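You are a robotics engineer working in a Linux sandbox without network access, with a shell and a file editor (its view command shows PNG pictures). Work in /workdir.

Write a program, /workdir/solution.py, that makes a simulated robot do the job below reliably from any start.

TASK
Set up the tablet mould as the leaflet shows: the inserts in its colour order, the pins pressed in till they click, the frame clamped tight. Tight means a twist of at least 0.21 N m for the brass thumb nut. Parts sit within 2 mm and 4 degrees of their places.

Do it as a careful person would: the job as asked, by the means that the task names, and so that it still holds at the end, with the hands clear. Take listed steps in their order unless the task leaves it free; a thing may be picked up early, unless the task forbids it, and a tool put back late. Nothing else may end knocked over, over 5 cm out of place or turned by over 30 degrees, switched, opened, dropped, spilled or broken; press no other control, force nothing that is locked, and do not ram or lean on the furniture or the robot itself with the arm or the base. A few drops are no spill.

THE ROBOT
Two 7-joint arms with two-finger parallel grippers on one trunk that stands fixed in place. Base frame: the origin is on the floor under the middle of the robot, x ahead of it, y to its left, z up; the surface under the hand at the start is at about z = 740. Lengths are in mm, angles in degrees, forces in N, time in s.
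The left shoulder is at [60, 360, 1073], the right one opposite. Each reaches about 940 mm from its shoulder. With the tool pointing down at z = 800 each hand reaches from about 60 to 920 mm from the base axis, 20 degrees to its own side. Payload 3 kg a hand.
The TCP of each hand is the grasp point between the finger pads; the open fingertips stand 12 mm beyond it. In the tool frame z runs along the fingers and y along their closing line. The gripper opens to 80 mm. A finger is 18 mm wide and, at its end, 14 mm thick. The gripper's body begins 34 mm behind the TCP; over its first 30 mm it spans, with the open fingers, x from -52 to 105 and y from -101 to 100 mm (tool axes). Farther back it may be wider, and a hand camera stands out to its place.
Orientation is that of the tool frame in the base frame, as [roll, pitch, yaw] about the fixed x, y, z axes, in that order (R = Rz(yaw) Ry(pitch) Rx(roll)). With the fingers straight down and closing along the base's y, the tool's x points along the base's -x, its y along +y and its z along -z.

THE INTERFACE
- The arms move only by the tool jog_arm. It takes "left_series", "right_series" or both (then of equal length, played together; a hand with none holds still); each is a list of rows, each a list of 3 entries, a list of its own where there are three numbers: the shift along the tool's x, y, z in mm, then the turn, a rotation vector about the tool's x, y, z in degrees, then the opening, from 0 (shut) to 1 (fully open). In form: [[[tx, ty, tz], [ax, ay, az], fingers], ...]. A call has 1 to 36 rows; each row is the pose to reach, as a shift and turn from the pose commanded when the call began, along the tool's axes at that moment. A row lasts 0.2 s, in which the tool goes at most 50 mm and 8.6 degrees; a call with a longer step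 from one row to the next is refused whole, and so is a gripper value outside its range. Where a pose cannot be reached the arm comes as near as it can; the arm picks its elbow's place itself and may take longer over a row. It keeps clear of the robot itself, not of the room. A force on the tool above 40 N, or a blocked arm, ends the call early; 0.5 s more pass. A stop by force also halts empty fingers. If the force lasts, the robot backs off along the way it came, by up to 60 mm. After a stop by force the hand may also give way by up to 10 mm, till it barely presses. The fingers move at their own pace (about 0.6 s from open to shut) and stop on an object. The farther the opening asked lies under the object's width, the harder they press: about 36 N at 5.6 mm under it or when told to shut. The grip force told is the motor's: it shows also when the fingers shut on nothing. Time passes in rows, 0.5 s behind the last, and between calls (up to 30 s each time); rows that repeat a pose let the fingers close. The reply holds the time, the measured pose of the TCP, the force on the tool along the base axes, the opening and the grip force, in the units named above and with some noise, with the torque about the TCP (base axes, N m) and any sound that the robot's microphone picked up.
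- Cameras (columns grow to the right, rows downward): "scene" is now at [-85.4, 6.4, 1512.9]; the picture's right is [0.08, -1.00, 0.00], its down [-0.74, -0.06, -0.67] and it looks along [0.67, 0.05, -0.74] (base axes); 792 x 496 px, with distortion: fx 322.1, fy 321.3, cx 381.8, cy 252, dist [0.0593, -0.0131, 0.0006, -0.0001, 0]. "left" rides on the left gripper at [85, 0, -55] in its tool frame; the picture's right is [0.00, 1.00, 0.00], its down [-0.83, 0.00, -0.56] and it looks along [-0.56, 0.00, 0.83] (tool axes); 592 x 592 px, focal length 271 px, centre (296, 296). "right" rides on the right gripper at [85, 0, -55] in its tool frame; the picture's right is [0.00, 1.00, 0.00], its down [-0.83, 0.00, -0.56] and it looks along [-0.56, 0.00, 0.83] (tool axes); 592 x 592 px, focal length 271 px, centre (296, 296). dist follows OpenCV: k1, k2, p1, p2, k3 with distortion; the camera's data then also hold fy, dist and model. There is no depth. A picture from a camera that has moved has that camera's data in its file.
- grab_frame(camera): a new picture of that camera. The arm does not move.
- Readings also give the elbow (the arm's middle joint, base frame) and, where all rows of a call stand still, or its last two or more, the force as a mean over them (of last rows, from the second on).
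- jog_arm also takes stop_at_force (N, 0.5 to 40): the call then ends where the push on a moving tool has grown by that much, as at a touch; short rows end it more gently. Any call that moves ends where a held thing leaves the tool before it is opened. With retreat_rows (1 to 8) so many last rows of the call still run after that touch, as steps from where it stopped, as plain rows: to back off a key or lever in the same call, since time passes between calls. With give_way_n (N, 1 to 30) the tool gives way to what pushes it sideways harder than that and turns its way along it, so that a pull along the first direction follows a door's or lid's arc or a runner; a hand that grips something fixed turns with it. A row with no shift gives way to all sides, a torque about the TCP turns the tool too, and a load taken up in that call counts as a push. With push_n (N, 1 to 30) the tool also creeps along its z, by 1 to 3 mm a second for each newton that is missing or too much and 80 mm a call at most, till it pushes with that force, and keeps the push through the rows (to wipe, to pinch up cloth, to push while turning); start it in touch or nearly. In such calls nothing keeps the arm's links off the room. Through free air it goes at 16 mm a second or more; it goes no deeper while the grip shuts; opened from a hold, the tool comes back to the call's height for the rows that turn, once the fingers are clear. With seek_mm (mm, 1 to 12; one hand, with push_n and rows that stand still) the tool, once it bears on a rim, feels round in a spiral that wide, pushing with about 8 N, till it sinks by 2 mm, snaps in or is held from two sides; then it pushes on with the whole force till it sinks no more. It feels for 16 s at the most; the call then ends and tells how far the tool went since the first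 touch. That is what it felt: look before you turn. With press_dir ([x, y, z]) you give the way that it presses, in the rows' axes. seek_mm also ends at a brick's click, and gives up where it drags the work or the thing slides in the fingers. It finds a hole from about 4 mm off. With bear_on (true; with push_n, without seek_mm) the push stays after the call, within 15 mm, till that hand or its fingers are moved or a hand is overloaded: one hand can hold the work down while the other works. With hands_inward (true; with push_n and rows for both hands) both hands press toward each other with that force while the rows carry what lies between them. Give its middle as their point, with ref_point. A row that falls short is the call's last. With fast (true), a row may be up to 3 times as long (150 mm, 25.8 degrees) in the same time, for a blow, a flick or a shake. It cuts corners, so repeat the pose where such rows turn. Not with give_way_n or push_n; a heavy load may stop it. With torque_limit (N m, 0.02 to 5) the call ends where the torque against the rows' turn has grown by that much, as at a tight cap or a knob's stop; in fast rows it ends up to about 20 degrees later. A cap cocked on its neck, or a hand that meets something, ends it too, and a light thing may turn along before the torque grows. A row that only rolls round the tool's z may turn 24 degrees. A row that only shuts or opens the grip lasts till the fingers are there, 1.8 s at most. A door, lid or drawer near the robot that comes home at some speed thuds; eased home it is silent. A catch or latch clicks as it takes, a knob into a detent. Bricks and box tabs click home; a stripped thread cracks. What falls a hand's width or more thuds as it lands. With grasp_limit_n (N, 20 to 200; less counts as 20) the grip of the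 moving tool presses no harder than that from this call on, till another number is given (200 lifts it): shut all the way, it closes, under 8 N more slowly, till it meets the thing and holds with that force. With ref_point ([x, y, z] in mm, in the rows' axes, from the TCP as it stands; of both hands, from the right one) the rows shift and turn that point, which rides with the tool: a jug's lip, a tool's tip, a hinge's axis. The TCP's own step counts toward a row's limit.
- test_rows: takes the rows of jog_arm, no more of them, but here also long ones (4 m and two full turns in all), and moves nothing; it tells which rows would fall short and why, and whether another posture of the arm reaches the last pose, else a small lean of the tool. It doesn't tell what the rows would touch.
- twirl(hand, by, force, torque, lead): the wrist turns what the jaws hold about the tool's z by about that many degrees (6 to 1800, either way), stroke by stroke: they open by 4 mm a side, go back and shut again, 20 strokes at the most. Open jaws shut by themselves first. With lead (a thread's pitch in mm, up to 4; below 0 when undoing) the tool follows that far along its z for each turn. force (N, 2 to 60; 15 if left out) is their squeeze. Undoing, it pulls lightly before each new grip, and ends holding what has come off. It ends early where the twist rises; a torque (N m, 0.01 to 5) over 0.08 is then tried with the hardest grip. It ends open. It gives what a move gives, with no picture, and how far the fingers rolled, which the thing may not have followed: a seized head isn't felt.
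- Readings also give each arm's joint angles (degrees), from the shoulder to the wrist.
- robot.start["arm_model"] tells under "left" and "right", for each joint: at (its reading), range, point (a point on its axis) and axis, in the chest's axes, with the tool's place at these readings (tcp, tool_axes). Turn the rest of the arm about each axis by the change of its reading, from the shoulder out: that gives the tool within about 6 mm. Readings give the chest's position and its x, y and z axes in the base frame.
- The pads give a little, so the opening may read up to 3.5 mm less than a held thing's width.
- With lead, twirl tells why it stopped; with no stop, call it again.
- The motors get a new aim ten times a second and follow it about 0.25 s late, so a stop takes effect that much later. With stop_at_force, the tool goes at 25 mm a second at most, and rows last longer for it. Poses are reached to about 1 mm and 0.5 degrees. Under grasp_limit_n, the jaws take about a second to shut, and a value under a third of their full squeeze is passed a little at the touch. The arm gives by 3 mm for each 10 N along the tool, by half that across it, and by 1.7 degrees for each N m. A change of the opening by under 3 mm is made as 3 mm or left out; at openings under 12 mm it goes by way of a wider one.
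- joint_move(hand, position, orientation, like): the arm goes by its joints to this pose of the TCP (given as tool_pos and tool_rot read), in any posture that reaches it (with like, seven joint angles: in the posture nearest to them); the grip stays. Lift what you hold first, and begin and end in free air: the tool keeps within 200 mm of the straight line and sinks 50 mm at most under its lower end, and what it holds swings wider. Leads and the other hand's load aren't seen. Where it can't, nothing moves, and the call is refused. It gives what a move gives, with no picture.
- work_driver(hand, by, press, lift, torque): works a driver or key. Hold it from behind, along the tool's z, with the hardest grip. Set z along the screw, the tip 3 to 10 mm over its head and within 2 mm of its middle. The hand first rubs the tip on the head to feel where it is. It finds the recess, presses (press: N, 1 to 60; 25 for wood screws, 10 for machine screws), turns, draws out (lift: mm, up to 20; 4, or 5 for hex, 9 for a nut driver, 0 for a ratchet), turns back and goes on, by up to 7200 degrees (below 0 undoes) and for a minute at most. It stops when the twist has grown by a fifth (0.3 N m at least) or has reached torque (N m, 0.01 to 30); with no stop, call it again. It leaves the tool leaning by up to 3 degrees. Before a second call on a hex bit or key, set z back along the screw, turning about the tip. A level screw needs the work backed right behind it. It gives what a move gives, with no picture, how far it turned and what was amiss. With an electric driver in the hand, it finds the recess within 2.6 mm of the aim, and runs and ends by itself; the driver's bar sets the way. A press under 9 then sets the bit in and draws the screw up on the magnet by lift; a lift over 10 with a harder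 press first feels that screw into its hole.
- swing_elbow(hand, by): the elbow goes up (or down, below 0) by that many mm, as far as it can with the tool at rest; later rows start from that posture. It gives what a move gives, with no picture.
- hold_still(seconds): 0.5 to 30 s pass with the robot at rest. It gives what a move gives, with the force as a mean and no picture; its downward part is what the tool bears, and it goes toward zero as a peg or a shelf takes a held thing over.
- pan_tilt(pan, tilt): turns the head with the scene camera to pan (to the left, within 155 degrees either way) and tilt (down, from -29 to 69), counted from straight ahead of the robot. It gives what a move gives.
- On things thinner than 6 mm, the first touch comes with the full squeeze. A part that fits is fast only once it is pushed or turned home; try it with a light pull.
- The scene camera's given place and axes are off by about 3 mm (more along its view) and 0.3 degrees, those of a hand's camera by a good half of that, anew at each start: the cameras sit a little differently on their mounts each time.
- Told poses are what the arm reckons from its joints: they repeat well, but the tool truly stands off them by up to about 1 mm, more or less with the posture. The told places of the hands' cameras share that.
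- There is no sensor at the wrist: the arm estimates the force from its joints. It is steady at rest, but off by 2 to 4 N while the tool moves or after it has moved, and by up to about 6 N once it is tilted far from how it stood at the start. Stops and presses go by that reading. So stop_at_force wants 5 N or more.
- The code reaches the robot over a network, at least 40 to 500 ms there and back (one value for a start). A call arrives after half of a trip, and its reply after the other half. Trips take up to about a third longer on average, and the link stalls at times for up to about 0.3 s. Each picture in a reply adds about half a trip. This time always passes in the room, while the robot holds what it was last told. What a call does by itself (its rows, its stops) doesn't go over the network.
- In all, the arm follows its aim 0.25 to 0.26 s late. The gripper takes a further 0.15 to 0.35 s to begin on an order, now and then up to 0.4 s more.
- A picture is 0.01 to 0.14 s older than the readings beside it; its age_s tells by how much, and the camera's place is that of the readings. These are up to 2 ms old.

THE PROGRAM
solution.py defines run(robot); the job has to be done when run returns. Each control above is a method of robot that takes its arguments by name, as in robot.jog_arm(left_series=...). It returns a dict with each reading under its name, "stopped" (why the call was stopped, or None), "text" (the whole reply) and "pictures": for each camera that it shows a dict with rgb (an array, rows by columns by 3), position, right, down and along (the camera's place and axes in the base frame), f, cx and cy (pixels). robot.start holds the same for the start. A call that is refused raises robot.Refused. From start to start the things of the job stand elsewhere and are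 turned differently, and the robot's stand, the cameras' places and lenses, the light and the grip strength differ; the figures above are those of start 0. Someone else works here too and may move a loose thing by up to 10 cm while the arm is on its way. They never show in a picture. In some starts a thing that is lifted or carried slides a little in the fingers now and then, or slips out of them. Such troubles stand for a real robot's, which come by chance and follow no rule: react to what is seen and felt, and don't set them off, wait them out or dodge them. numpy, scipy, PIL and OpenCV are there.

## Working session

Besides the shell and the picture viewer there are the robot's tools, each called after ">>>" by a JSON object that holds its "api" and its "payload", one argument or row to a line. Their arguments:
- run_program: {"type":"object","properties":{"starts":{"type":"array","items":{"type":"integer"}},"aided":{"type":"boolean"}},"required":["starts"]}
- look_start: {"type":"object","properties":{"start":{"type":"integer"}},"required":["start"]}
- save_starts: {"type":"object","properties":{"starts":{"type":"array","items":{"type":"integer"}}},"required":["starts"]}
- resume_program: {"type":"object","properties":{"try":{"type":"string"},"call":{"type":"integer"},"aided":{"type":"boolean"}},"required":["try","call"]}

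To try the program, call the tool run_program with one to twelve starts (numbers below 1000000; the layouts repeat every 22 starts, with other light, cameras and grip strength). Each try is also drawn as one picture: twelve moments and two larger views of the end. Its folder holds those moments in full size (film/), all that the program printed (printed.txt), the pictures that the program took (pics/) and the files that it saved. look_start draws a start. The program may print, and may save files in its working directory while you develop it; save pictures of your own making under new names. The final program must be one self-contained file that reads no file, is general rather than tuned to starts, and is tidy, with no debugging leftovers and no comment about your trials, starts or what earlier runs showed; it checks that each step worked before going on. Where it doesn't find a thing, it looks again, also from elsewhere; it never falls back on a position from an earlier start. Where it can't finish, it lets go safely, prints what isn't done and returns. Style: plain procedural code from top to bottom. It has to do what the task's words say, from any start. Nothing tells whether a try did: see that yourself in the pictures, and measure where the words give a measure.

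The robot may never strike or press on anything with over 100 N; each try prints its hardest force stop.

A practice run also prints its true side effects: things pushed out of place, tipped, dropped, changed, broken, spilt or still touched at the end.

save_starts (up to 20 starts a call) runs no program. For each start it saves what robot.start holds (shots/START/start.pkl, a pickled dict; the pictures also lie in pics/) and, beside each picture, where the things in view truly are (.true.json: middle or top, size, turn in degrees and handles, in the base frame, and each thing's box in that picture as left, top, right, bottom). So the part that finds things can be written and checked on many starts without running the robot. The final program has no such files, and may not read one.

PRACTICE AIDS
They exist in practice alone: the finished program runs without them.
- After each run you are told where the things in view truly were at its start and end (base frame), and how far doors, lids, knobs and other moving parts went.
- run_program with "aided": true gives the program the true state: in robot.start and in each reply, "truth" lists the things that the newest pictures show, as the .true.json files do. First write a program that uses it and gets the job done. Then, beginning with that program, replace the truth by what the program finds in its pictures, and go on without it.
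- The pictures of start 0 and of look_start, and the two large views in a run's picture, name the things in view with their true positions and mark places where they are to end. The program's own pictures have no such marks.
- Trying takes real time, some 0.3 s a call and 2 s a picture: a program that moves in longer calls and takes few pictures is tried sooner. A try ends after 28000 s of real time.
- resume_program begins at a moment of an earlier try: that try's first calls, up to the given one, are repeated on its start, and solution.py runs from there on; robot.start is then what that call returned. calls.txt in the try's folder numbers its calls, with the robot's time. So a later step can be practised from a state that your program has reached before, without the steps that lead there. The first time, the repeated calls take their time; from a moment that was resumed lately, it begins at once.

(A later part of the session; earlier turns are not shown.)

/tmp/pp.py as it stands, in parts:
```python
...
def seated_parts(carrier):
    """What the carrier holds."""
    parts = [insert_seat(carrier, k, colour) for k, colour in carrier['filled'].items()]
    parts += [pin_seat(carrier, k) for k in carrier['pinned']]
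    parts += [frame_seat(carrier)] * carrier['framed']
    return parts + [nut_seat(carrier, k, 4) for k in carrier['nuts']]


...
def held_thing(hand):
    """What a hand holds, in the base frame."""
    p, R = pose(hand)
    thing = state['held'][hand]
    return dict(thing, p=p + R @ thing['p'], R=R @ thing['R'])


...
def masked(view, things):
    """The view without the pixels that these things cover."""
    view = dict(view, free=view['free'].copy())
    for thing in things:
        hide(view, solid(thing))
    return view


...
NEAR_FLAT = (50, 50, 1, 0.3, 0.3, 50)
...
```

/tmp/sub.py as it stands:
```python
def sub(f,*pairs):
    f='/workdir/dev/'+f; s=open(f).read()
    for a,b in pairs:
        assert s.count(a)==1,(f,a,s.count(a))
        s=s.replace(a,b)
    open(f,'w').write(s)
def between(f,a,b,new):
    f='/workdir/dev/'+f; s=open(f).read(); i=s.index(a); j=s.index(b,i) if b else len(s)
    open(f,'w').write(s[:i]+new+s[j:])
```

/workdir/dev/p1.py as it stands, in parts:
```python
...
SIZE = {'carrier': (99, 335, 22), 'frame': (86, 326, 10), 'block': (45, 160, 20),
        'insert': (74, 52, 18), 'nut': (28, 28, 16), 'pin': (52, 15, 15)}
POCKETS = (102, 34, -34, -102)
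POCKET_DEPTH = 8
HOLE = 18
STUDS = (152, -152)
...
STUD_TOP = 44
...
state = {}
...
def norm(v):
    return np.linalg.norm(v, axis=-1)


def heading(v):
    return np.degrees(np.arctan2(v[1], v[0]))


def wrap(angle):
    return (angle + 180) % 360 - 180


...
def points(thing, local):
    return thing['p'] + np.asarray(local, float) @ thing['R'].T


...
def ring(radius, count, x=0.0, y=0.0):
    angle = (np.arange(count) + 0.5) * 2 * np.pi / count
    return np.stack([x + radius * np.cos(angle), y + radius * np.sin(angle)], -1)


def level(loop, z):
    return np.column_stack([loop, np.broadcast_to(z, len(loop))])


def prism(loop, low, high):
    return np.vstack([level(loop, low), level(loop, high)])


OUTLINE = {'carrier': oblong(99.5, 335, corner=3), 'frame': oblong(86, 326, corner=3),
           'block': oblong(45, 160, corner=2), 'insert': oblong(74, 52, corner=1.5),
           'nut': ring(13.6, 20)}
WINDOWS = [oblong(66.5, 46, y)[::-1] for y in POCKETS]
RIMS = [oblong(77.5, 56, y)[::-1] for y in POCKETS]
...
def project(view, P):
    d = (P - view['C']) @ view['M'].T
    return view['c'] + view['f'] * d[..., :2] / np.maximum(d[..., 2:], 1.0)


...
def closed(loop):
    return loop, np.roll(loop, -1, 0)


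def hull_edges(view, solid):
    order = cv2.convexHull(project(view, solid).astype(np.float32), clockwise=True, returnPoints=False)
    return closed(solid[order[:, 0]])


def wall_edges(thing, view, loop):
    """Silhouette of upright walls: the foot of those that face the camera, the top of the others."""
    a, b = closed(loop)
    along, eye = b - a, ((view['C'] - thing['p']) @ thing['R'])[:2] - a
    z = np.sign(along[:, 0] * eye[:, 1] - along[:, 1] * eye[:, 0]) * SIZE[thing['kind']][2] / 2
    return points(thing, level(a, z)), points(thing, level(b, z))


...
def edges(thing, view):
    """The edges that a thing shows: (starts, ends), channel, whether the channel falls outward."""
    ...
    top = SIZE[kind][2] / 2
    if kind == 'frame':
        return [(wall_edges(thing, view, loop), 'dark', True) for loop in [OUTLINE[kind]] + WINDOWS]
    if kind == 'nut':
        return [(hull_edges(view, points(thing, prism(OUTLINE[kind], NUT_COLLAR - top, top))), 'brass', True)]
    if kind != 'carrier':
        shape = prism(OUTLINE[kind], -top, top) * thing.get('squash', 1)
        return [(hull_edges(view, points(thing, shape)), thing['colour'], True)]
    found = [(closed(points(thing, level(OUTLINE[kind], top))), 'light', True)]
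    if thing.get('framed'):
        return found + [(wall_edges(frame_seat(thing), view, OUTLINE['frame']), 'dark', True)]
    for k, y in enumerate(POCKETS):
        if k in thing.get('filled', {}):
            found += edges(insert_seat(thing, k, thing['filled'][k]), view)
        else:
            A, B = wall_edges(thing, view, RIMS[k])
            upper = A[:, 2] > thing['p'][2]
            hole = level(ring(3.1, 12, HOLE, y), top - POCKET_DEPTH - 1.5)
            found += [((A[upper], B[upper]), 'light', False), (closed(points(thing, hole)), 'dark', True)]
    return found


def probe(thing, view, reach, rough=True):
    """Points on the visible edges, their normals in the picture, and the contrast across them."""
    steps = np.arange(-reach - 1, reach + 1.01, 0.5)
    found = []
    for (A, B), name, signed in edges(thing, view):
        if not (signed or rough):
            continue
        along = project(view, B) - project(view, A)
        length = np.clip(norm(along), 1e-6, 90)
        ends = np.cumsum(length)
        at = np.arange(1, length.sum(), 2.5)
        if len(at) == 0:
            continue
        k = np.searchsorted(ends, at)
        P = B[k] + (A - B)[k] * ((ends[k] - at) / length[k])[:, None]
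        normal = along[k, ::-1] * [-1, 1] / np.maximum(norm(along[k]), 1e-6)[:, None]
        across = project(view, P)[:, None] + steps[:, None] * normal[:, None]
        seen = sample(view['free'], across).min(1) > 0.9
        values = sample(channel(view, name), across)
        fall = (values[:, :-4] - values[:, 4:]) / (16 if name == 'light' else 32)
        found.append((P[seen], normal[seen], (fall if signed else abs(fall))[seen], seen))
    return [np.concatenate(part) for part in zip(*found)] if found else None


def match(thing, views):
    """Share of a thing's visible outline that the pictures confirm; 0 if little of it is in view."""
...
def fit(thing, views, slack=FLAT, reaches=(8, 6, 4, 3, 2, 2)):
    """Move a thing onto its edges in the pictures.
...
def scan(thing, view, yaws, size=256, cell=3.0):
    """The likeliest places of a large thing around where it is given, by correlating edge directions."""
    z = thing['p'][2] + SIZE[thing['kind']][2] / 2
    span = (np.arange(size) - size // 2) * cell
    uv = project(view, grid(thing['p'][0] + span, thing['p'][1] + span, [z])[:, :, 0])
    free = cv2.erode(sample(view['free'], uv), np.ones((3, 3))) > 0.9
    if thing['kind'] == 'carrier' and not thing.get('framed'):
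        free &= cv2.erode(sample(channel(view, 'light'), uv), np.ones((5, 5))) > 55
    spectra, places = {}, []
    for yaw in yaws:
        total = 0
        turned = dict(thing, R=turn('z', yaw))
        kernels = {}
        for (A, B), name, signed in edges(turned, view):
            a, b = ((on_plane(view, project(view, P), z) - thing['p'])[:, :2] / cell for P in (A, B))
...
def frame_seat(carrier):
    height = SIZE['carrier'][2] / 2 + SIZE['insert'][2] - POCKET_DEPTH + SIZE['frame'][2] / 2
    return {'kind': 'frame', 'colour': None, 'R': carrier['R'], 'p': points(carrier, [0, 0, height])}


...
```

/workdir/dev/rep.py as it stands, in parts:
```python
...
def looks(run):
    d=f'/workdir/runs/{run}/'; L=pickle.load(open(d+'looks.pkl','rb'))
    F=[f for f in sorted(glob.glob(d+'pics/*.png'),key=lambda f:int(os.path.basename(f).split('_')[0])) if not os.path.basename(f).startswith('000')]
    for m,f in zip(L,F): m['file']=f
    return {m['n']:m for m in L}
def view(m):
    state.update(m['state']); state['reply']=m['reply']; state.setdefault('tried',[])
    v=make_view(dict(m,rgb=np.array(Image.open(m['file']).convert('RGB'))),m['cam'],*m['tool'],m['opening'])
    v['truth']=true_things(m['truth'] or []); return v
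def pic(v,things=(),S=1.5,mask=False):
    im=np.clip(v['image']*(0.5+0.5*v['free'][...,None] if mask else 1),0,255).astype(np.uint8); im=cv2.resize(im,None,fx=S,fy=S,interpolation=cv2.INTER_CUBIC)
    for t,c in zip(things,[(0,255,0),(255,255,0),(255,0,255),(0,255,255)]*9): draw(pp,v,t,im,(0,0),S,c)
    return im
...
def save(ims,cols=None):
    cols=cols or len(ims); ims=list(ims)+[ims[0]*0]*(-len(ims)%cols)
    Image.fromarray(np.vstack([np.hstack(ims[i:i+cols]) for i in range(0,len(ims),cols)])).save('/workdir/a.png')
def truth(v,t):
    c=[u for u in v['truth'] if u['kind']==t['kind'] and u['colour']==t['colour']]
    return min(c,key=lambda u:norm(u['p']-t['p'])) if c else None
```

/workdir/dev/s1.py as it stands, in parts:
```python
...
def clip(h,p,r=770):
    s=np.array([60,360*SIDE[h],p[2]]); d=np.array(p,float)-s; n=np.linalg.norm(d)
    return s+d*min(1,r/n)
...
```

```bash
cd /workdir; cat dev/dbg.py dev/rep.py dev/lg.sh /tmp/sub.py; cat /tmp/t1.py
```

```text
# ================= debug
import pickle as _pk, time as _tm, copy as _cp, sys as _sys, traceback as _tb
np.set_printoptions(precision=1, suppress=True, linewidth=200)
_L = {'n': 0, 'truth': [], 'looks': [], 'depth': 0, 'f': None, 't': 0}
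_NAMES={'carrier':('carrier',None),'clamp':('frame',None),'pin block':('block','wood'),'arched':('insert','pink'),'pointed':('insert','blue'),'oval':('insert','green'),'oblong':('insert','purple'),'thumb nut':('nut','brass'),'core pin':('pin','red')}
def _log(*a):
    if _L['f'] is None: _L['f'] = open('log.txt', 'w')
    print('%4d %6.1f' % (_L['n'], _L['t']), '  ' * _L['depth'], *a, file=_L['f'], flush=True)
def _err(t):
    if t is None: return 'None'
    s = '%s%s h%.0f s%.0f m%.2f' % (t['kind'], t['p'], heading(t['R'][:, 0]), np.degrees(np.arcsin(t['R'][2, 0])), t.get('match', 0))
    c = []
    for u in _L['truth'] or []:
        for k, (kind, col) in _NAMES.items():
            if 'yaw' in u and k in u['name'] and 'leaflet' not in u['name'] and kind == t['kind'] and col == t['colour']:
                p = np.array(u['centre'], float)
                if kind == 'carrier': p[2] -= 16
                c.append((norm(p - t['p']), p, u))
    if c:
        d, p, u = min(c, key=lambda x: x[0])
        s += ' ERR%s' % (t['p'] - p)
        if t['kind'] == 'pin': s += ' tilt%s' % u['tilt']
        elif t['kind'] != 'nut': s += ' dy%.1f tilt%s' % ((heading(t['R'][:, 0]) - u['yaw']) % 180 - 90, u['tilt'])
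    return s
class _Robot:
    def __init__(s, r): s.r = r; s.start = r.start; s.Refused = r.Refused
    def __getattr__(s, name):
        def f(**kw):
            _L['n'] += 1
            try: r = getattr(s.r, name)(**kw)
            except s.r.Refused as e:
                _log('REFUSED', name, e); raise
            _L['t'] = r.get('time_s', _L['t'])
            opts = {k: v for k, v in kw.items() if 'series' not in k and k != 'press_dir'}
            if name == 'grab_frame':
                _L['truth'] = r.get('truth'); h = kw['camera']
                m = {k: v for k, v in r['pictures'][h].items() if k != 'rgb'}
                fr = _sys._getframe(); callers = []
                while fr: callers.append(fr.f_code.co_name); fr = fr.f_back
                _L['looks'].append(dict(m, n=_L['n'], cam=h, tool=pose(h), other=pose(OTHER[h]), opening=state['reply'][h + '_gripper_width'], truth=_L['truth'], callers=callers,
                                        state=_cp.deepcopy({k: state[k] for k in ('held', 'carrier', 'loose', 'mount', 'gain')}), reply={k: v for k, v in state['reply'].items() if k not in ('pictures', 'text', 'truth')}))
                _pk.dump(_L['looks'], open('looks.pkl', 'wb'))
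                _log('pic', h)
            elif name == 'test_rows':
                if 'fall short' in r['text']: _log('test_rows', r['text'][:200].replace('\n', ' '))
            else:
                h = kw.get('hand') or ('left' if 'left_series' in kw else 'right')
                t, y = tilt_and_yaw(turn('z', r[h + '_tool_rot'][2]) @ turn('y', r[h + '_tool_rot'][1]) @ turn('x', r[h + '_tool_rot'][0]))
                ex = {k: r[k] for k in r if k in ('heard', 'fingers rolled', 'strokes') or 'first touch' in k}
                _log('.', name[:3], h[0], len(kw.get(h + '_series', '')), np.array(r[h + '_tool_pos']), 'y%.1f t%.1f' % (y, norm(t)), 'F', np.array(r[h + '_contact_force']), 'w', r[h + '_gripper_width'], opts or '', ex or '', (r['stopped'] or '')[:150], ('Tz %s' % r[h + '_ft_torque'][2]) if name == 'twirl' else '')
            return r
        return f
def _wrap(name, after=None, before=None):
    f = globals()[name]
    def g(*a, **k):
        if before: _log(name, before(*a))
        _L['depth'] += bool(before); t0 = _tm.process_time()
        try: r = f(*a, **k)
        except Exception as e:
            _log('!!', name, repr(e)[:150]); raise
        finally: _L['depth'] -= bool(before)
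        if after: _log('=', name, after(r, *a), 'cpu%.1f' % (_tm.process_time() - t0))
        return r
    globals()[name] = g
def _g(g):
    if not g: return 'NONE'
    t, y = tilt_and_yaw(g['R'])
    return f"{g['hand']} {g['p']} cost {g['cost']:.1f} st {g['held']['station']} op {g['opening']:.0f} tilt {norm(t):.0f} yaw {y:.0f} " + ('direct' if g['goal'] else 'RELAY')
def _sv(r, *a):
    _pk.dump((state['surroundings'][::4, ::4], state['table'][::4, ::4]), open('map.pkl', 'wb'))
    return '\n        '.join([str(state['mount'])] + [_err(t) for t in [state['carrier']] + state['loose']])
_wrap('survey', _sv, lambda *a: a)
_wrap('close_look', lambda r, *a: _err(r), lambda h, t: (h, _err(t)))
_wrap('locate', lambda r, t, v: (r, _err(t), '%.2f' % match(t, v)))
_wrap('measure_hold', lambda r, h, v: (_err(held_thing(h)), state['held'][h]['p']))
_wrap('choose', lambda r, *a: _g(r))
_wrap('inspect', lambda r, *a: _err(r[0]))
_wrap('press_on', lambda r, *a: r, lambda *a: '')
_wrap('line_up', lambda r, *a: r[0], lambda *a: '')
_wrap('read_order', lambda r, *a: r)
_wrap('hole_lead', lambda r, *a: '%.2f' % r)
_wrap('tighten', lambda r, *a: r, lambda *a: a)
for _n in ('take', 'lay_down', 'hand_over', 'clear_around', 'free_hands', 'set_pin', 'set_frame'): _wrap(_n, None, lambda *a: '')
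for _n in ('set_insert', 'press_pin', 'start_nut', 'draw_near'): _wrap(_n, None, lambda *a: a)
_run = run
def run(robot):
    try: _run(_Robot(robot))
    except Exception:
        _log(_tb.format_exc()); print(_tb.format_exc()[-600:])
    print('t', _L['t'], 'calls', _L['n'], 'pics', len(_L['looks']))
import sys,os,glob,pickle,time; sys.path.insert(0,'/workdir/dev')
os.system('cat /workdir/dev/p[1-5].py > /tmp/pp.py'); sys.path.insert(0,'/tmp')
from data import *; import pp; from pp import *
np.set_printoptions(precision=1,suppress=True,linewidth=190)
def looks(run):
    d=f'/workdir/runs/{run}/'; L=pickle.load(open(d+'looks.pkl','rb'))
    F=[f for f in sorted(glob.glob(d+'pics/*.png'),key=lambda f:int(os.path.basename(f).split('_')[0])) if not os.path.basename(f).startswith('000')]
    for m,f in zip(L,F): m['file']=f
    return {m['n']:m for m in L}
def view(m):
    state.update(m['state']); state['reply']=m['reply']; state.setdefault('tried',[])
    v=make_view(dict(m,rgb=np.array(Image.open(m['file']).convert('RGB'))),m['cam'],*m['tool'],m['opening'])
    v['truth']=true_things(m['truth'] or []); return v
def pic(v,things=(),S=1.5,mask=False):
    im=np.clip(v['image']*(0.5+0.5*v['free'][...,None] if mask else 1),0,255).astype(np.uint8); im=cv2.resize(im,None,fx=S,fy=S,interpolation=cv2.INTER_CUBIC)
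    for t,c in zip(things,[(0,255,0),(255,255,0),(255,0,255),(0,255,255)]*9): draw(pp,v,t,im,(0,0),S,c)
    return im
def crop(v,t,things,r=45,S=300):
    c=project(v,t['p']); rad=v['f']*r/((t['p']-v['C'])@v['M'][2]); o=c-rad; s=S/(2*rad)
    im=cv2.warpAffine(np.clip(v['image'],0,255).astype(np.uint8),np.array([[s,0,-(o[0]-.5)*s-.5],[0,s,-(o[1]-.5)*s-.5]]),(S,S),flags=cv2.INTER_CUBIC)
    for u,c in zip(things,[(0,255,0),(255,255,0),(255,0,255),(0,255,255)]*9): draw(pp,v,u,im,o,s,c)
    return im
def save(ims,cols=None):
    cols=cols or len(ims); ims=list(ims)+[ims[0]*0]*(-len(ims)%cols)
    Image.fromarray(np.vstack([np.hstack(ims[i:i+cols]) for i in range(0,len(ims),cols)])).save('/workdir/a.png')
def truth(v,t):
    c=[u for u in v['truth'] if u['kind']==t['kind'] and u['colour']==t['colour']]
    return min(c,key=lambda u:norm(u['p']-t['p'])) if c else None
#!/bin/sh
# brief log: run from to
awk -v a=${2:-0} -v b=${3:-99999} '$1+0>=a && $1+0<=b && $1 ~ /^[0-9]+$/' /workdir/runs/$1/log.txt | grep -v ' pic ' | awk '!/\. jog/ || /push_n|stopped/' | sed -e 's/np.float64//g; s/np.True_/T/; s/np.False_/F/; s/ cpu0\.[0-9]//; s/  */ /g; s/; the commanded.*//; s/the left tool went since the first touch/went/; s/the right tool went since the first touch/went/; s/stopped in row//' | cut -c1-${W:-200}
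def sub(f,*pairs):
    f='/workdir/dev/'+f; s=open(f).read()
    for a,b in pairs:
        assert s.count(a)==1,(f,a,s.count(a))
        s=s.replace(a,b)
    open(f,'w').write(s)
def between(f,a,b,new):
    f='/workdir/dev/'+f; s=open(f).read(); i=s.index(a); j=s.index(b,i) if b else len(s)
    open(f,'w').write(s[:i]+new+s[j:])
exec(open('/tmp/hdr.py').read())
def show(g):
    if not g: return 'NONE'
    t,y=tilt_and_yaw(g['R'])
    return f"{g['hand'][0]} {g['thing']['p'][:2].round()} cost {g['cost']:.1f} st {g['held']['station']} w{g['held']['width']} op {g['opening']:.0f} tilt {norm(t):.0f} yaw {y:.0f} z {g['p'][2]:.1f} "+('direct tilt %.0f'%norm(tilt_and_yaw(g['goal'][1])[0]) if g['goal'] else 'RELAY')
for s in map(int,sys.argv[1:]):
    vs=views(pp,s)
    if s==int(sys.argv[1]): print([(v['tag'],v['hand'][0]) for v in vs])
    ov=[v for v in vs if v['p'][2]>1000 and v['tag']!='start'][:4]
    carrier = dict(lying('carrier', (700, 80), 0), filled={}, pinned=[], framed=False, nuts=[])
    state.update(held={},carrier=carrier,loose=[],tried=[])
    pp.overview=lambda shift: ov
    t=time.time(); survey((0,0,0)); T=[u for v in vs for u in v['truth']]
    print('---',s,len(ov),'%.1fs'%(time.time()-t),err(carrier,T),[t['kind'][0]+err(t,T) for t in state['loose']])
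    for k,c in enumerate(COLOURS):
        room=height_map(); t=time.time()
        for ins in loose('insert',c):
            g=next(grasps([ins],lambda h,held: seat_pose(h,held,[insert_seat(carrier,k,c)],room)),None)
            print('  ',c,show(g),'%.1fs'%(time.time()-t)); forget([ins])
        carrier['filled'][k]=c
    while loose('pin'):
        t=time.time(); g=next(grasps(loose('pin'),meeting),None); print('   pin',show(g),'%.1fs'%(time.time()-t))
        if not g: break
        forget([g['thing']])
    carrier['pinned']=[0,1,2,3]; forget(loose('pin'))
    room=height_map(); t=time.time()
    g=next(grasps(loose('frame'),lambda h,held: seat_pose(h,held,spun(frame_seat(carrier),'z',180),room) if held['station'][1]==0 else None),None); print('   frame',show(g),'%.1fs'%(time.time()-t))
    forget(loose('frame')); carrier['framed']=True; room=height_map()
    for k in range(2):
        w=upright_hand(stud_top(carrier,k),room); t=time.time()
        g=next(grasps(loose('nut'),lambda h,held: seat_pose(h,held,spun(nut_seat(carrier,k,7),'z',15),room) if h==w and held['R'][2,2]<-.998 else None),None)
        print('   nut',w,show(g),'%.1fs'%(time.time()-t))
        if g: forget([g['thing']])
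```

```bash
cd /workdir; cat > /tmp/x.py <<'E'
exec(open('/workdir/dev/rep.py').read())
L=looks('016_start0'); print(sorted(L))
ims=[]
for n in (234,391,403):
    v=view(L[n]); c=state['carrier']; print(n,c['filled'],c['pinned'],c['framed'],match(c,[v]))
    ims.append(pic(v,[c],1.0))
for n in [n for n in L if 409<=n<=417][:3]:
    v=view(L[n]); c=state['carrier']; print(n,c['framed'],match(c,[v])); ims.append(pic(v,[c],1.0))
save(ims,3)
E
python3 /tmp/x.py
```

```text
[3, 4, 7, 8, 11, 13, 15, 17, 20, 30, 32, 42, 44, 46, 48, 51, 60, 71, 73, 75, 77, 80, 88, 90, 101, 103, 105, 107, 110, 118, 128, 130, 132, 134, 137, 146, 147, 153, 154, 158, 164, 166, 168, 170, 173, 183, 184, 190, 191, 195, 201, 203, 206, 208, 211, 220, 221, 227, 228, 232, 234, 243, 244, 247, 248, 251, 253, 256, 265, 266, 272, 273, 277, 283, 285, 287, 289, 292, 306, 308, 311, 321, 322, 328, 329, 333, 340, 342, 344, 346, 349, 358, 366, 368, 371, 373, 376, 389, 391, 394, 403, 412, 413, 416, 417, 420, 421, 424, 425, 428, 429, 432, 433, 436, 437, 440, 441]
234 {0: 'pink', 1: 'blue', 2: 'green', 3: 'purple'} [3, 0] False 0.4479849
391 {0: 'pink', 1: 'blue', 2: 'green', 3: 'purple'} [3, 0, 2, 1] True 0.0
403 {0: 'pink', 1: 'blue', 2: 'green', 3: 'purple'} [3, 0, 2, 1] True 0.48402447
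412 True 0.34375694
413 True 0.47081128
416 True 0.41991982
```

View /workdir/a.png

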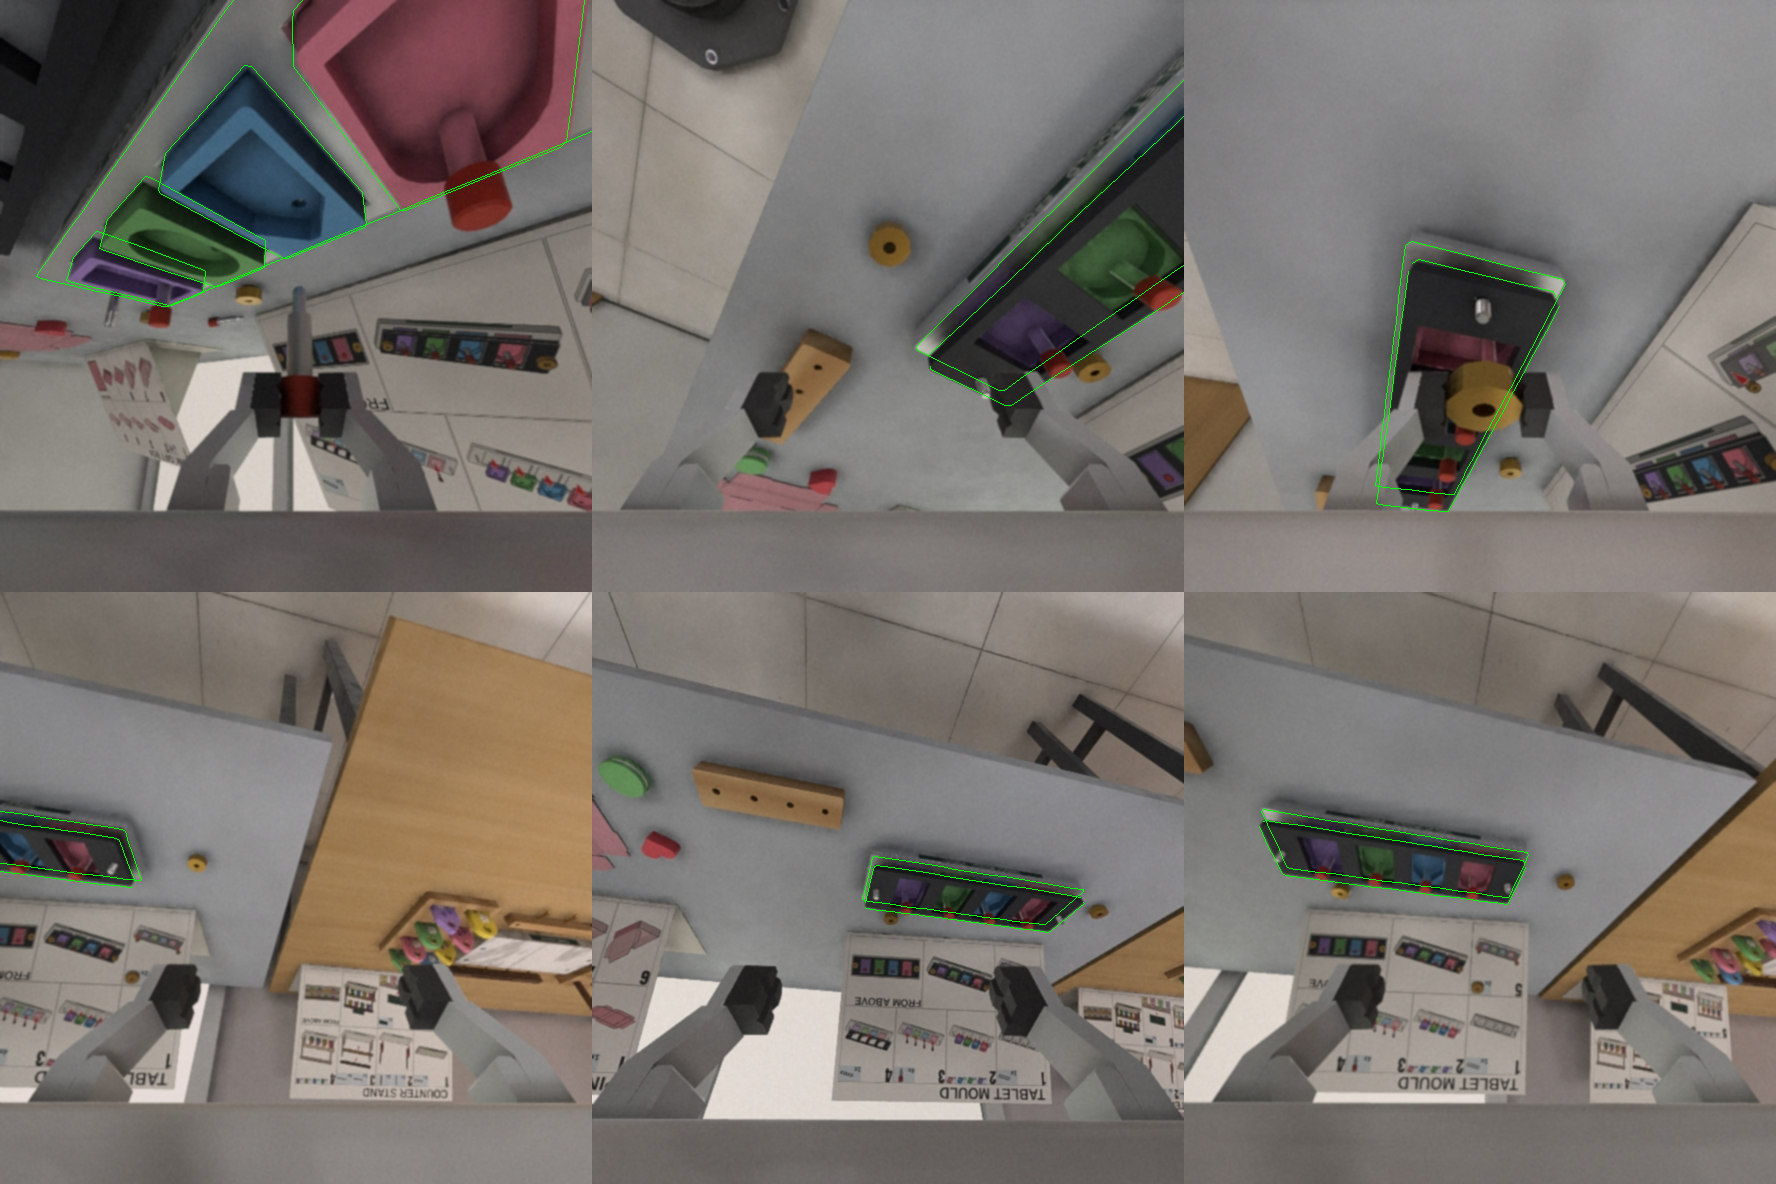

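```bash
cd /workdir; cat > /tmp/e.py <<'E'
exec(open('/tmp/sub.py').read())
between('p1.py',"    found = [(closed(points(thing, level(OUTLINE[kind], top))), 'light', True)]","def probe(",'''    found = [(closed(points(thing, level(OUTLINE[kind], top))), 'light', True)]
    if thing['framed']:
        frame = frame_seat(thing)
        A, B = wall_edges(frame, view, OUTLINE['frame'])
        upper = A[:, 2] > frame['p'][2]
        found.append(((A[upper], B[upper]), 'dark', True))
        found += [(wall_edges(frame, view, WINDOWS[k])[::-1], colour, True) for k, colour in thing['filled'].items()]
        studs = [prism(ring(4, 12, 0, y), STUD_TOP - 12, STUD_TOP) for k, y in enumerate(STUDS) if k not in thing['nuts']]
        return found + [(hull_edges(view, points(thing, stud)), 'light', True) for stud in studs]
    for k, y in enumerate(POCKETS):
        if k in thing['filled']:
            shape = prism(OUTLINE['insert'] + [0, y], top - 2, top - POCKET_DEPTH + SIZE['insert'][2])
            found.append((hull_edges(view, points(thing, shape)), thing['filled'][k], True))
        else:
            A, B = wall_edges(thing, view, RIMS[k])
            upper = A[:, 2] > thing['p'][2]
            hole = level(ring(3.1, 12, HOLE, y), top - POCKET_DEPTH - 1.5)
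            found += [((A[upper], B[upper]), 'light', False), (closed(points(thing, hole)), 'dark', True)]
    return found


def behind(parts, view, P):
    """Which points are hidden by one of these parts without belonging to it."""
    hidden = np.zeros(len(P), bool)
    for part in parts:
        half = np.array(SIZE[part['kind']]) / 2 + 0.5
        eye, ends = (view['C'] - part['p']) @ part['R'], (P - part['p']) @ part['R']
        t = (np.array([[-half], [half]]) - eye) / (ends - eye + 1e-9)
        hidden |= (t.min(0).max(1) < np.minimum(t.max(0).min(1), 1)) & (abs(ends) > half).any(1)
    return hidden


''')
sub('p1.py',("""    found = []
    for (A, B), name, signed in edges(thing, view):
        if not (signed or rough):""","""    found, parts = [], seated_parts(thing) if thing['kind'] == 'carrier' else []
    for (A, B), name, signed in edges(thing, view):
        if not (signed or rough):"""),
("""        normal = along[k, ::-1] * [-1, 1] / np.maximum(norm(along[k]), 1e-6)[:, None]
""","""        shown = ~behind(parts, view, P)
        P, k = P[shown], k[shown]
        if len(P) == 0:
            continue
        normal = along[k, ::-1] * [-1, 1] / np.maximum(norm(along[k]), 1e-6)[:, None]
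"""),
("""        if len(at) == 0:
            continue
        k =""","""        k ="""),
("not thing.get('framed')","not thing['framed']"))
E
python3 /tmp/e.py
cat > /tmp/x.py <<'E'
exec(open('/workdir/dev/rep.py').read())
for run in ('016_start0','016_start3','016_start17','016_start19'):
  L=looks(run)
  for n,m in L.items():
    c=m['state']['carrier']
    if not ('line_up' in m['callers'] or c['framed']): continue
    v=view(m); c=state['carrier']; T=truth(v,c)
    if m['cam'] in state['held']: v=masked(v,[held_thing(m['cam'])])
    f=fit(c,[v],NEAR_FLAT)
    if T is None: print(run[4:],n,'notruth'); continue
    print(run[4:],n,m['callers'][3][:9],len(c['filled']),len(c['pinned']),int(c['framed']),'%.2f'%f['match'],f['p']-T['p'],'%.1f'%(wrap(2*(heading(f['R'][:,0])-heading(T['R'][:,0])))/2))
E
python3 /tmp/x.py
```

```text
start0 30 g 0 0 0 0.91 [-0.8 -0.3 -1.4] -0.1
start0 32 g 0 0 0 0.88 [-0.6 -0.3 -1.3] -0.0
start0 60 g 1 0 0 0.74 [-1.   0.7 -1.7] 0.2
start0 88 g 2 0 0 0.76 [-1.3  0.7 -1. ] 0.2
start0 90 g 2 0 0 0.79 [-1.1  0.9 -0.8] 0.2
start0 118 g 3 0 0 0.71 [-1.4  0.5 -0.2] 0.1
start0 158 g 4 0 0 0.80 [-0.4 -1.1 -0.5] -0.0
start0 195 g 4 1 0 0.84 [-0.5  0.1 -0.5] 0.0
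start0 232 g 4 2 0 0.73 [-0.2 -0.1 -0.8] 0.1
start0 234 g 4 2 0 0.66 [-0.9  0.7 -0.2] 0.1
start0 277 g 4 2 0 0.67 [-0.6 -0.5 -0.3] -0.3
start0 333 g 4 3 0 0.80 [-0.2  0.4 -0.6] 0.2
start0 358 g 4 4 0 0.78 [-1.   1.  -0.8] 0.1
start0 371 close_loo 4 4 1 0.00 [ 1.2 -1.3  0.1] -0.3
start0 373 close_loo 4 4 1 0.67 [-0.5  1.3 -0.5] 0.1
start0 376 g 4 4 1 0.00 [ 0.   1.9 -0.4] 0.0
start0 389 close_loo 4 4 1 0.46 [-1.7  0.3 -0.4] -0.2
start0 391 close_loo 4 4 1 0.00 [-2.   0.7  0.2] 0.6
start0 394 g 4 4 1 0.00 [-2.5  0.6  0.4] 0.7
start0 403 g 4 4 1 0.69 [-0.9  0.5 -0.9] 0.0
start0 412 survey 4 4 1 0.52 [-3.9  1.9 -0. ] 0.2
start0 413 survey 4 4 1 0.56 [-2.8 -0.5 -0.1] -0.1
start0 416 survey 4 4 1 0.58 [-2.   0.7 -1. ] 0.2
start0 417 survey 4 4 1 0.49 [-1.7  0.   0.2] 0.2
start0 420 survey 4 4 1 0.42 [-6.2  4.4  0. ] -0.1
start0 421 survey 4 4 1 0.58 [-1.8  0.4 -0.2] -0.2
start0 424 survey 4 4 1 0.54 [-2.5  1.3 -0.5] 0.2
start0 425 survey 4 4 1 0.48 [-0.1  0.5  0.3] -0.2
start0 428 survey 4 4 1 0.54 [-3.8  2.6 -0. ] 0.0
start0 429 survey 4 4 1 0.61 [-1.5  0.4 -0.1] 0.1
start0 432 survey 4 4 1 0.59 [-2.1  1.3 -0.9] 0.3
start0 433 survey 4 4 1 0.49 [-0.6  0.3  0.2] -0.0
start0 436 survey 4 4 1 0.47 [-9.1  3.2  0.1] -1.3
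start0 437 survey 4 4 1 0.58 [-2.   0.4 -0. ] -0.2
start0 440 survey 4 4 1 0.56 [-2.7  0.8 -0.9] 0.2
start0 441 survey 4 4 1 0.47 [-0.4  0.   0.2] -0.2
start3 28 g 0 0 0 0.86 [ 0.6 -0.3 -1.8] 0.7
start3 75 g 1 0 0 0.78 [ 0.2  1.4 -1.2] 0.6
start3 105 g 2 0 0 0.76 [ 0.6  1.6 -0.9] 0.5
start3 133 g 3 0 0 0.75 [ 0.5  0.9 -0.3] 0.6
start3 174 g 4 0 0 0.83 [ 0.4 -0.4 -0.3] 0.5
start3 210 g 4 1 0 0.76 [ 0.3 -0.5 -0.2] 0.5
start3 247 g 4 2 0 0.81 [-0.1 -1.5 -1.7] 0.6
start3 249 g 4 2 0 0.70 [-0.2 -0.6 -0.6] 0.4
start3 340 g 4 3 0 0.77 [ 0.1 -0.2 -0.1] 0.4
start3 382 g 4 3 0 0.00 [-1.3  0.2  0.8] 0.1
start3 424 g 4 3 0 0.78 [ 0.2 -0.2  0.1] 0.4
start3 467 g 4 3 0 0.00 [-2.7  0.4  1.7] 1.2
start17 29 g 0 0 0 0.93 [-0.3 -0.4 -2.4] 0.2
start17 59 g 1 0 0 0.94 [-0.5 -0.  -1.8] 0.1
start17 86 g 2 0 0 0.77 [-0.9 -0.3 -0.8] 0.3
start17 114 g 3 0 0 0.73 [-1.3  0.2 -1.1] 0.0
start17 116 g 3 0 0 0.72 [-1.3  0.3 -1. ] 0.1
start17 159 g 4 0 0 0.83 [-1.   0.1 -0.6] -0.1
start17 197 g 4 1 0 0.78 [-0.2 -0.9 -0.5] -0.0
start17 234 g 4 2 0 0.70 [-0.2  0.4  0.3] -0.0
start17 236 g 4 2 0 0.73 [-0.   0.5 -0.1] 0.1
start17 238 g 4 2 0 0.70 [-0.3  0.6  0.1] -0.0
start17 290 g 4 3 0 0.83 [ 0.3 -0.4 -0.2] 0.0
start17 316 g 4 4 0 0.73 [-1.2  0.7 -1.2] 0.0
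start17 327 close_loo 4 4 1 0.00 [-1.6 -1.3  0.9] 0.1
start17 329 close_loo 4 4 1 0.70 [-1.1 -0.2  0.5] 0.3
start17 332 g 4 4 1 0.52 [-0.3 -3.   0.9] 0.5
start17 345 close_loo 4 4 1 0.54 [-1.9  0.6 -1.4] -0.1
start17 347 close_loo 4 4 1 0.00 [-3.   1.  -0.3] 0.4
start17 350 g 4 4 1 0.00 [156.5  40.6   0. ] 2.5
start17 363 close_loo 4 4 1 0.00 [162.1  41.6   0. ] 1.4
start17 365 close_loo 4 4 1 0.40 [163.1  41.7   0. ] 1.8
start17 369 g 4 4 1 0.00 [156.5  40.6   0. ] 2.5
start17 382 close_loo 4 4 1 0.00 [160.8  41.5   0. ] 1.6
start17 384 close_loo 4 4 1 0.40 [162.4  41.8   0. ] 1.7
start17 388 g 4 4 1 0.00 [156.5  40.6   0. ] 2.5
start17 401 close_loo 4 4 1 0.00 [161.   42.3   0. ] 1.5
start17 403 close_loo 4 4 1 0.41 [162.6  41.8   0. ] 1.7
start17 407 g 4 4 1 0.00 [156.5  40.6   0. ] 2.5
start17 420 survey 4 4 1 0.29 [170.1  36.3  -0.1] 1.8
start17 421 survey 4 4 1 0.31 [168.7  42.7  -0. ] 1.7
start17 424 survey 4 4 1 0.32 [169.9  38.5  -0.1] 1.8
start17 425 survey 4 4 1 0.28 [170.1  45.    0. ] 1.8
start17 428 survey 4 4 1 0.40 [167.2  30.3   0. ] 1.9
start17 429 survey 4 4 1 0.34 [166.3  43.9   0.2] 1.8
start17 432 survey 4 4 1 0.31 [165.6  38.2   0.1] 1.7
start17 433 survey 4 4 1 0.28 [169.5  40.4   0. ] 1.5
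start17 436 survey 4 4 1 0.27 [170.5  31.9  -0.1] 2.7
start17 437 survey 4 4 1 0.31 [170.7  42.8   0.1] 1.7
start17 440 survey 4 4 1 0.29 [170.8  38.2   0. ] 1.8
start17 441 survey 4 4 1 0.26 [172.4  42.5   0. ] 1.8
start17 444 survey 4 4 1 0.30 [166.9  28.7  -0. ] 1.8
start17 445 survey 4 4 1 0.35 [166.2  44.7   0.1] 2.0
start17 448 survey 4 4 1 0.32 [165.9  40.1   0. ] 1.6
start17 449 survey 4 4 1 0.28 [169.5  39.7  -0. ] 1.6
start19 55 g 0 0 0 0.90 [-0.   0.  -1.8] 0.1
start19 57 g 0 0 0 0.91 [-0.2  0.2 -1.8] 0.1
start19 86 g 1 0 0 0.73 [-0.3  0.1 -0.9] 0.2
start19 115 g 2 0 0 0.75 [ 0.2 -0.  -0.6] 0.2
start19 143 g 3 0 0 0.71 [-0.8 -0.1 -0.2] 0.1
start19 187 g 4 0 0 0.81 [ 0.2 -0.5 -0.1] 0.2
start19 224 g 4 1 0 0.73 [-0.1 -1.  -0.4] 0.2
start19 262 g 4 2 0 0.75 [ 0.2 -1.6 -0.7] 0.2
start19 339 g 4 3 0 0.82 [ 0.3 -0.5 -0.3] -0.2
start19 364 g 4 4 0 0.66 [-1.1 -0.6 -0.1] -0.1
start19 375 close_loo 4 4 1 0.00 [-0.  -0.4 -0. ] 0.1
start19 377 close_loo 4 4 1 0.00 [ 0.8 -2.8  1.4] 0.2
start19 380 g 4 4 1 0.00 [ 1.1 -5.1  2.1] 0.5
start19 393 close_loo 4 4 1 0.47 [-1.   0.1  0.2] -0.2
start19 395 close_loo 4 4 1 0.00 [-1.9  0.3  0.5] 1.0
start19 398 g 4 4 1 0.00 [-3.2  0.6  0.9] 0.9
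start19 406 g 4 4 1 0.70 [ 0.3  0.1 -0.2] 0.2
start19 415 survey 4 4 1 0.50 [-0.   0.2  0. ] 0.2
start19 416 survey 4 4 1 0.52 [-2.1 -1.7 -0.1] -0.0
start19 419 survey 4 4 1 0.60 [-0.   1.  -0.4] 0.2
start19 420 survey 4 4 1 0.47 [-2.1 -1.9  0. ] 0.4
start19 423 survey 4 4 1 0.47 [ 0.4 -0.   0. ] 0.2
start19 424 survey 4 4 1 0.58 [-2.3 -0.4 -0.4] -0.1
start19 427 survey 4 4 1 0.59 [ 0.1  0.1 -0.1] 0.3
start19 428 survey 4 4 1 0.00 [ 0.2 -2.4  0. ] -0.8
start19 431 survey 4 4 1 0.50 [0.4 0.9 0.1] 0.4
start19 432 survey 4 4 1 0.57 [-2.6 -0.6  0.1] -0.1
start19 435 survey 4 4 1 0.61 [-1.2 -0.1 -0.3] 0.3
start19 436 survey 4 4 1 0.00 [ 0.2 -1.3 -0. ] -0.3
start19 439 survey 4 4 1 0.48 [-0.1  1.7  0.1] 0.3
start19 440 survey 4 4 1 0.55 [-2.3 -0.8 -0.1] -0.1
start19 443 survey 4 4 1 0.59 [-0.6  0.5 -0.4] 0.3
start19 444 survey 4 4 1 0.44 [-2.7 -1.  -0. ] 0.5
```

```bash
cd /workdir; cat > /tmp/x.py <<'E'
exec(open('/workdir/dev/rep.py').read())
ims=[]
def dots(v,t,S=2.5,r=190):
    f=probe(t,v,0.5); c=project(v,t['p']); c=np.clip(c,120,470); o=c-120; s=2.5
    im=cv2.warpAffine(np.clip(v['image']*1.3,0,255).astype(np.uint8),np.array([[s,0,-(o[0]-.5)*s-.5],[0,s,-(o[1]-.5)*s-.5]]),(600,600),flags=cv2.INTER_CUBIC)
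    for uv,h in zip(project(v,f[0]),np.clip(f[2].max(1),0,1)):
        q=(uv-o+.5)*s-.5; cv2.circle(im,(int(round(q[0])),int(round(q[1]))),1,(int(255*(1-h)),int(255*h),0),-1)
    return im
for run,ns in (('016_start0',(413,417,389)),('016_start19',(420,423,406))):
  L=looks(run)
  for n in ns:
    v=view(L[n]); c=state['carrier']
    if L[n]['cam'] in state['held']: v=masked(v,[held_thing(L[n]['cam'])])
    f=fit(c,[v],NEAR_FLAT); ims.append(dots(v,f))
save(ims,3)
E
python3 /tmp/x.py
```

```text
(no output)
```

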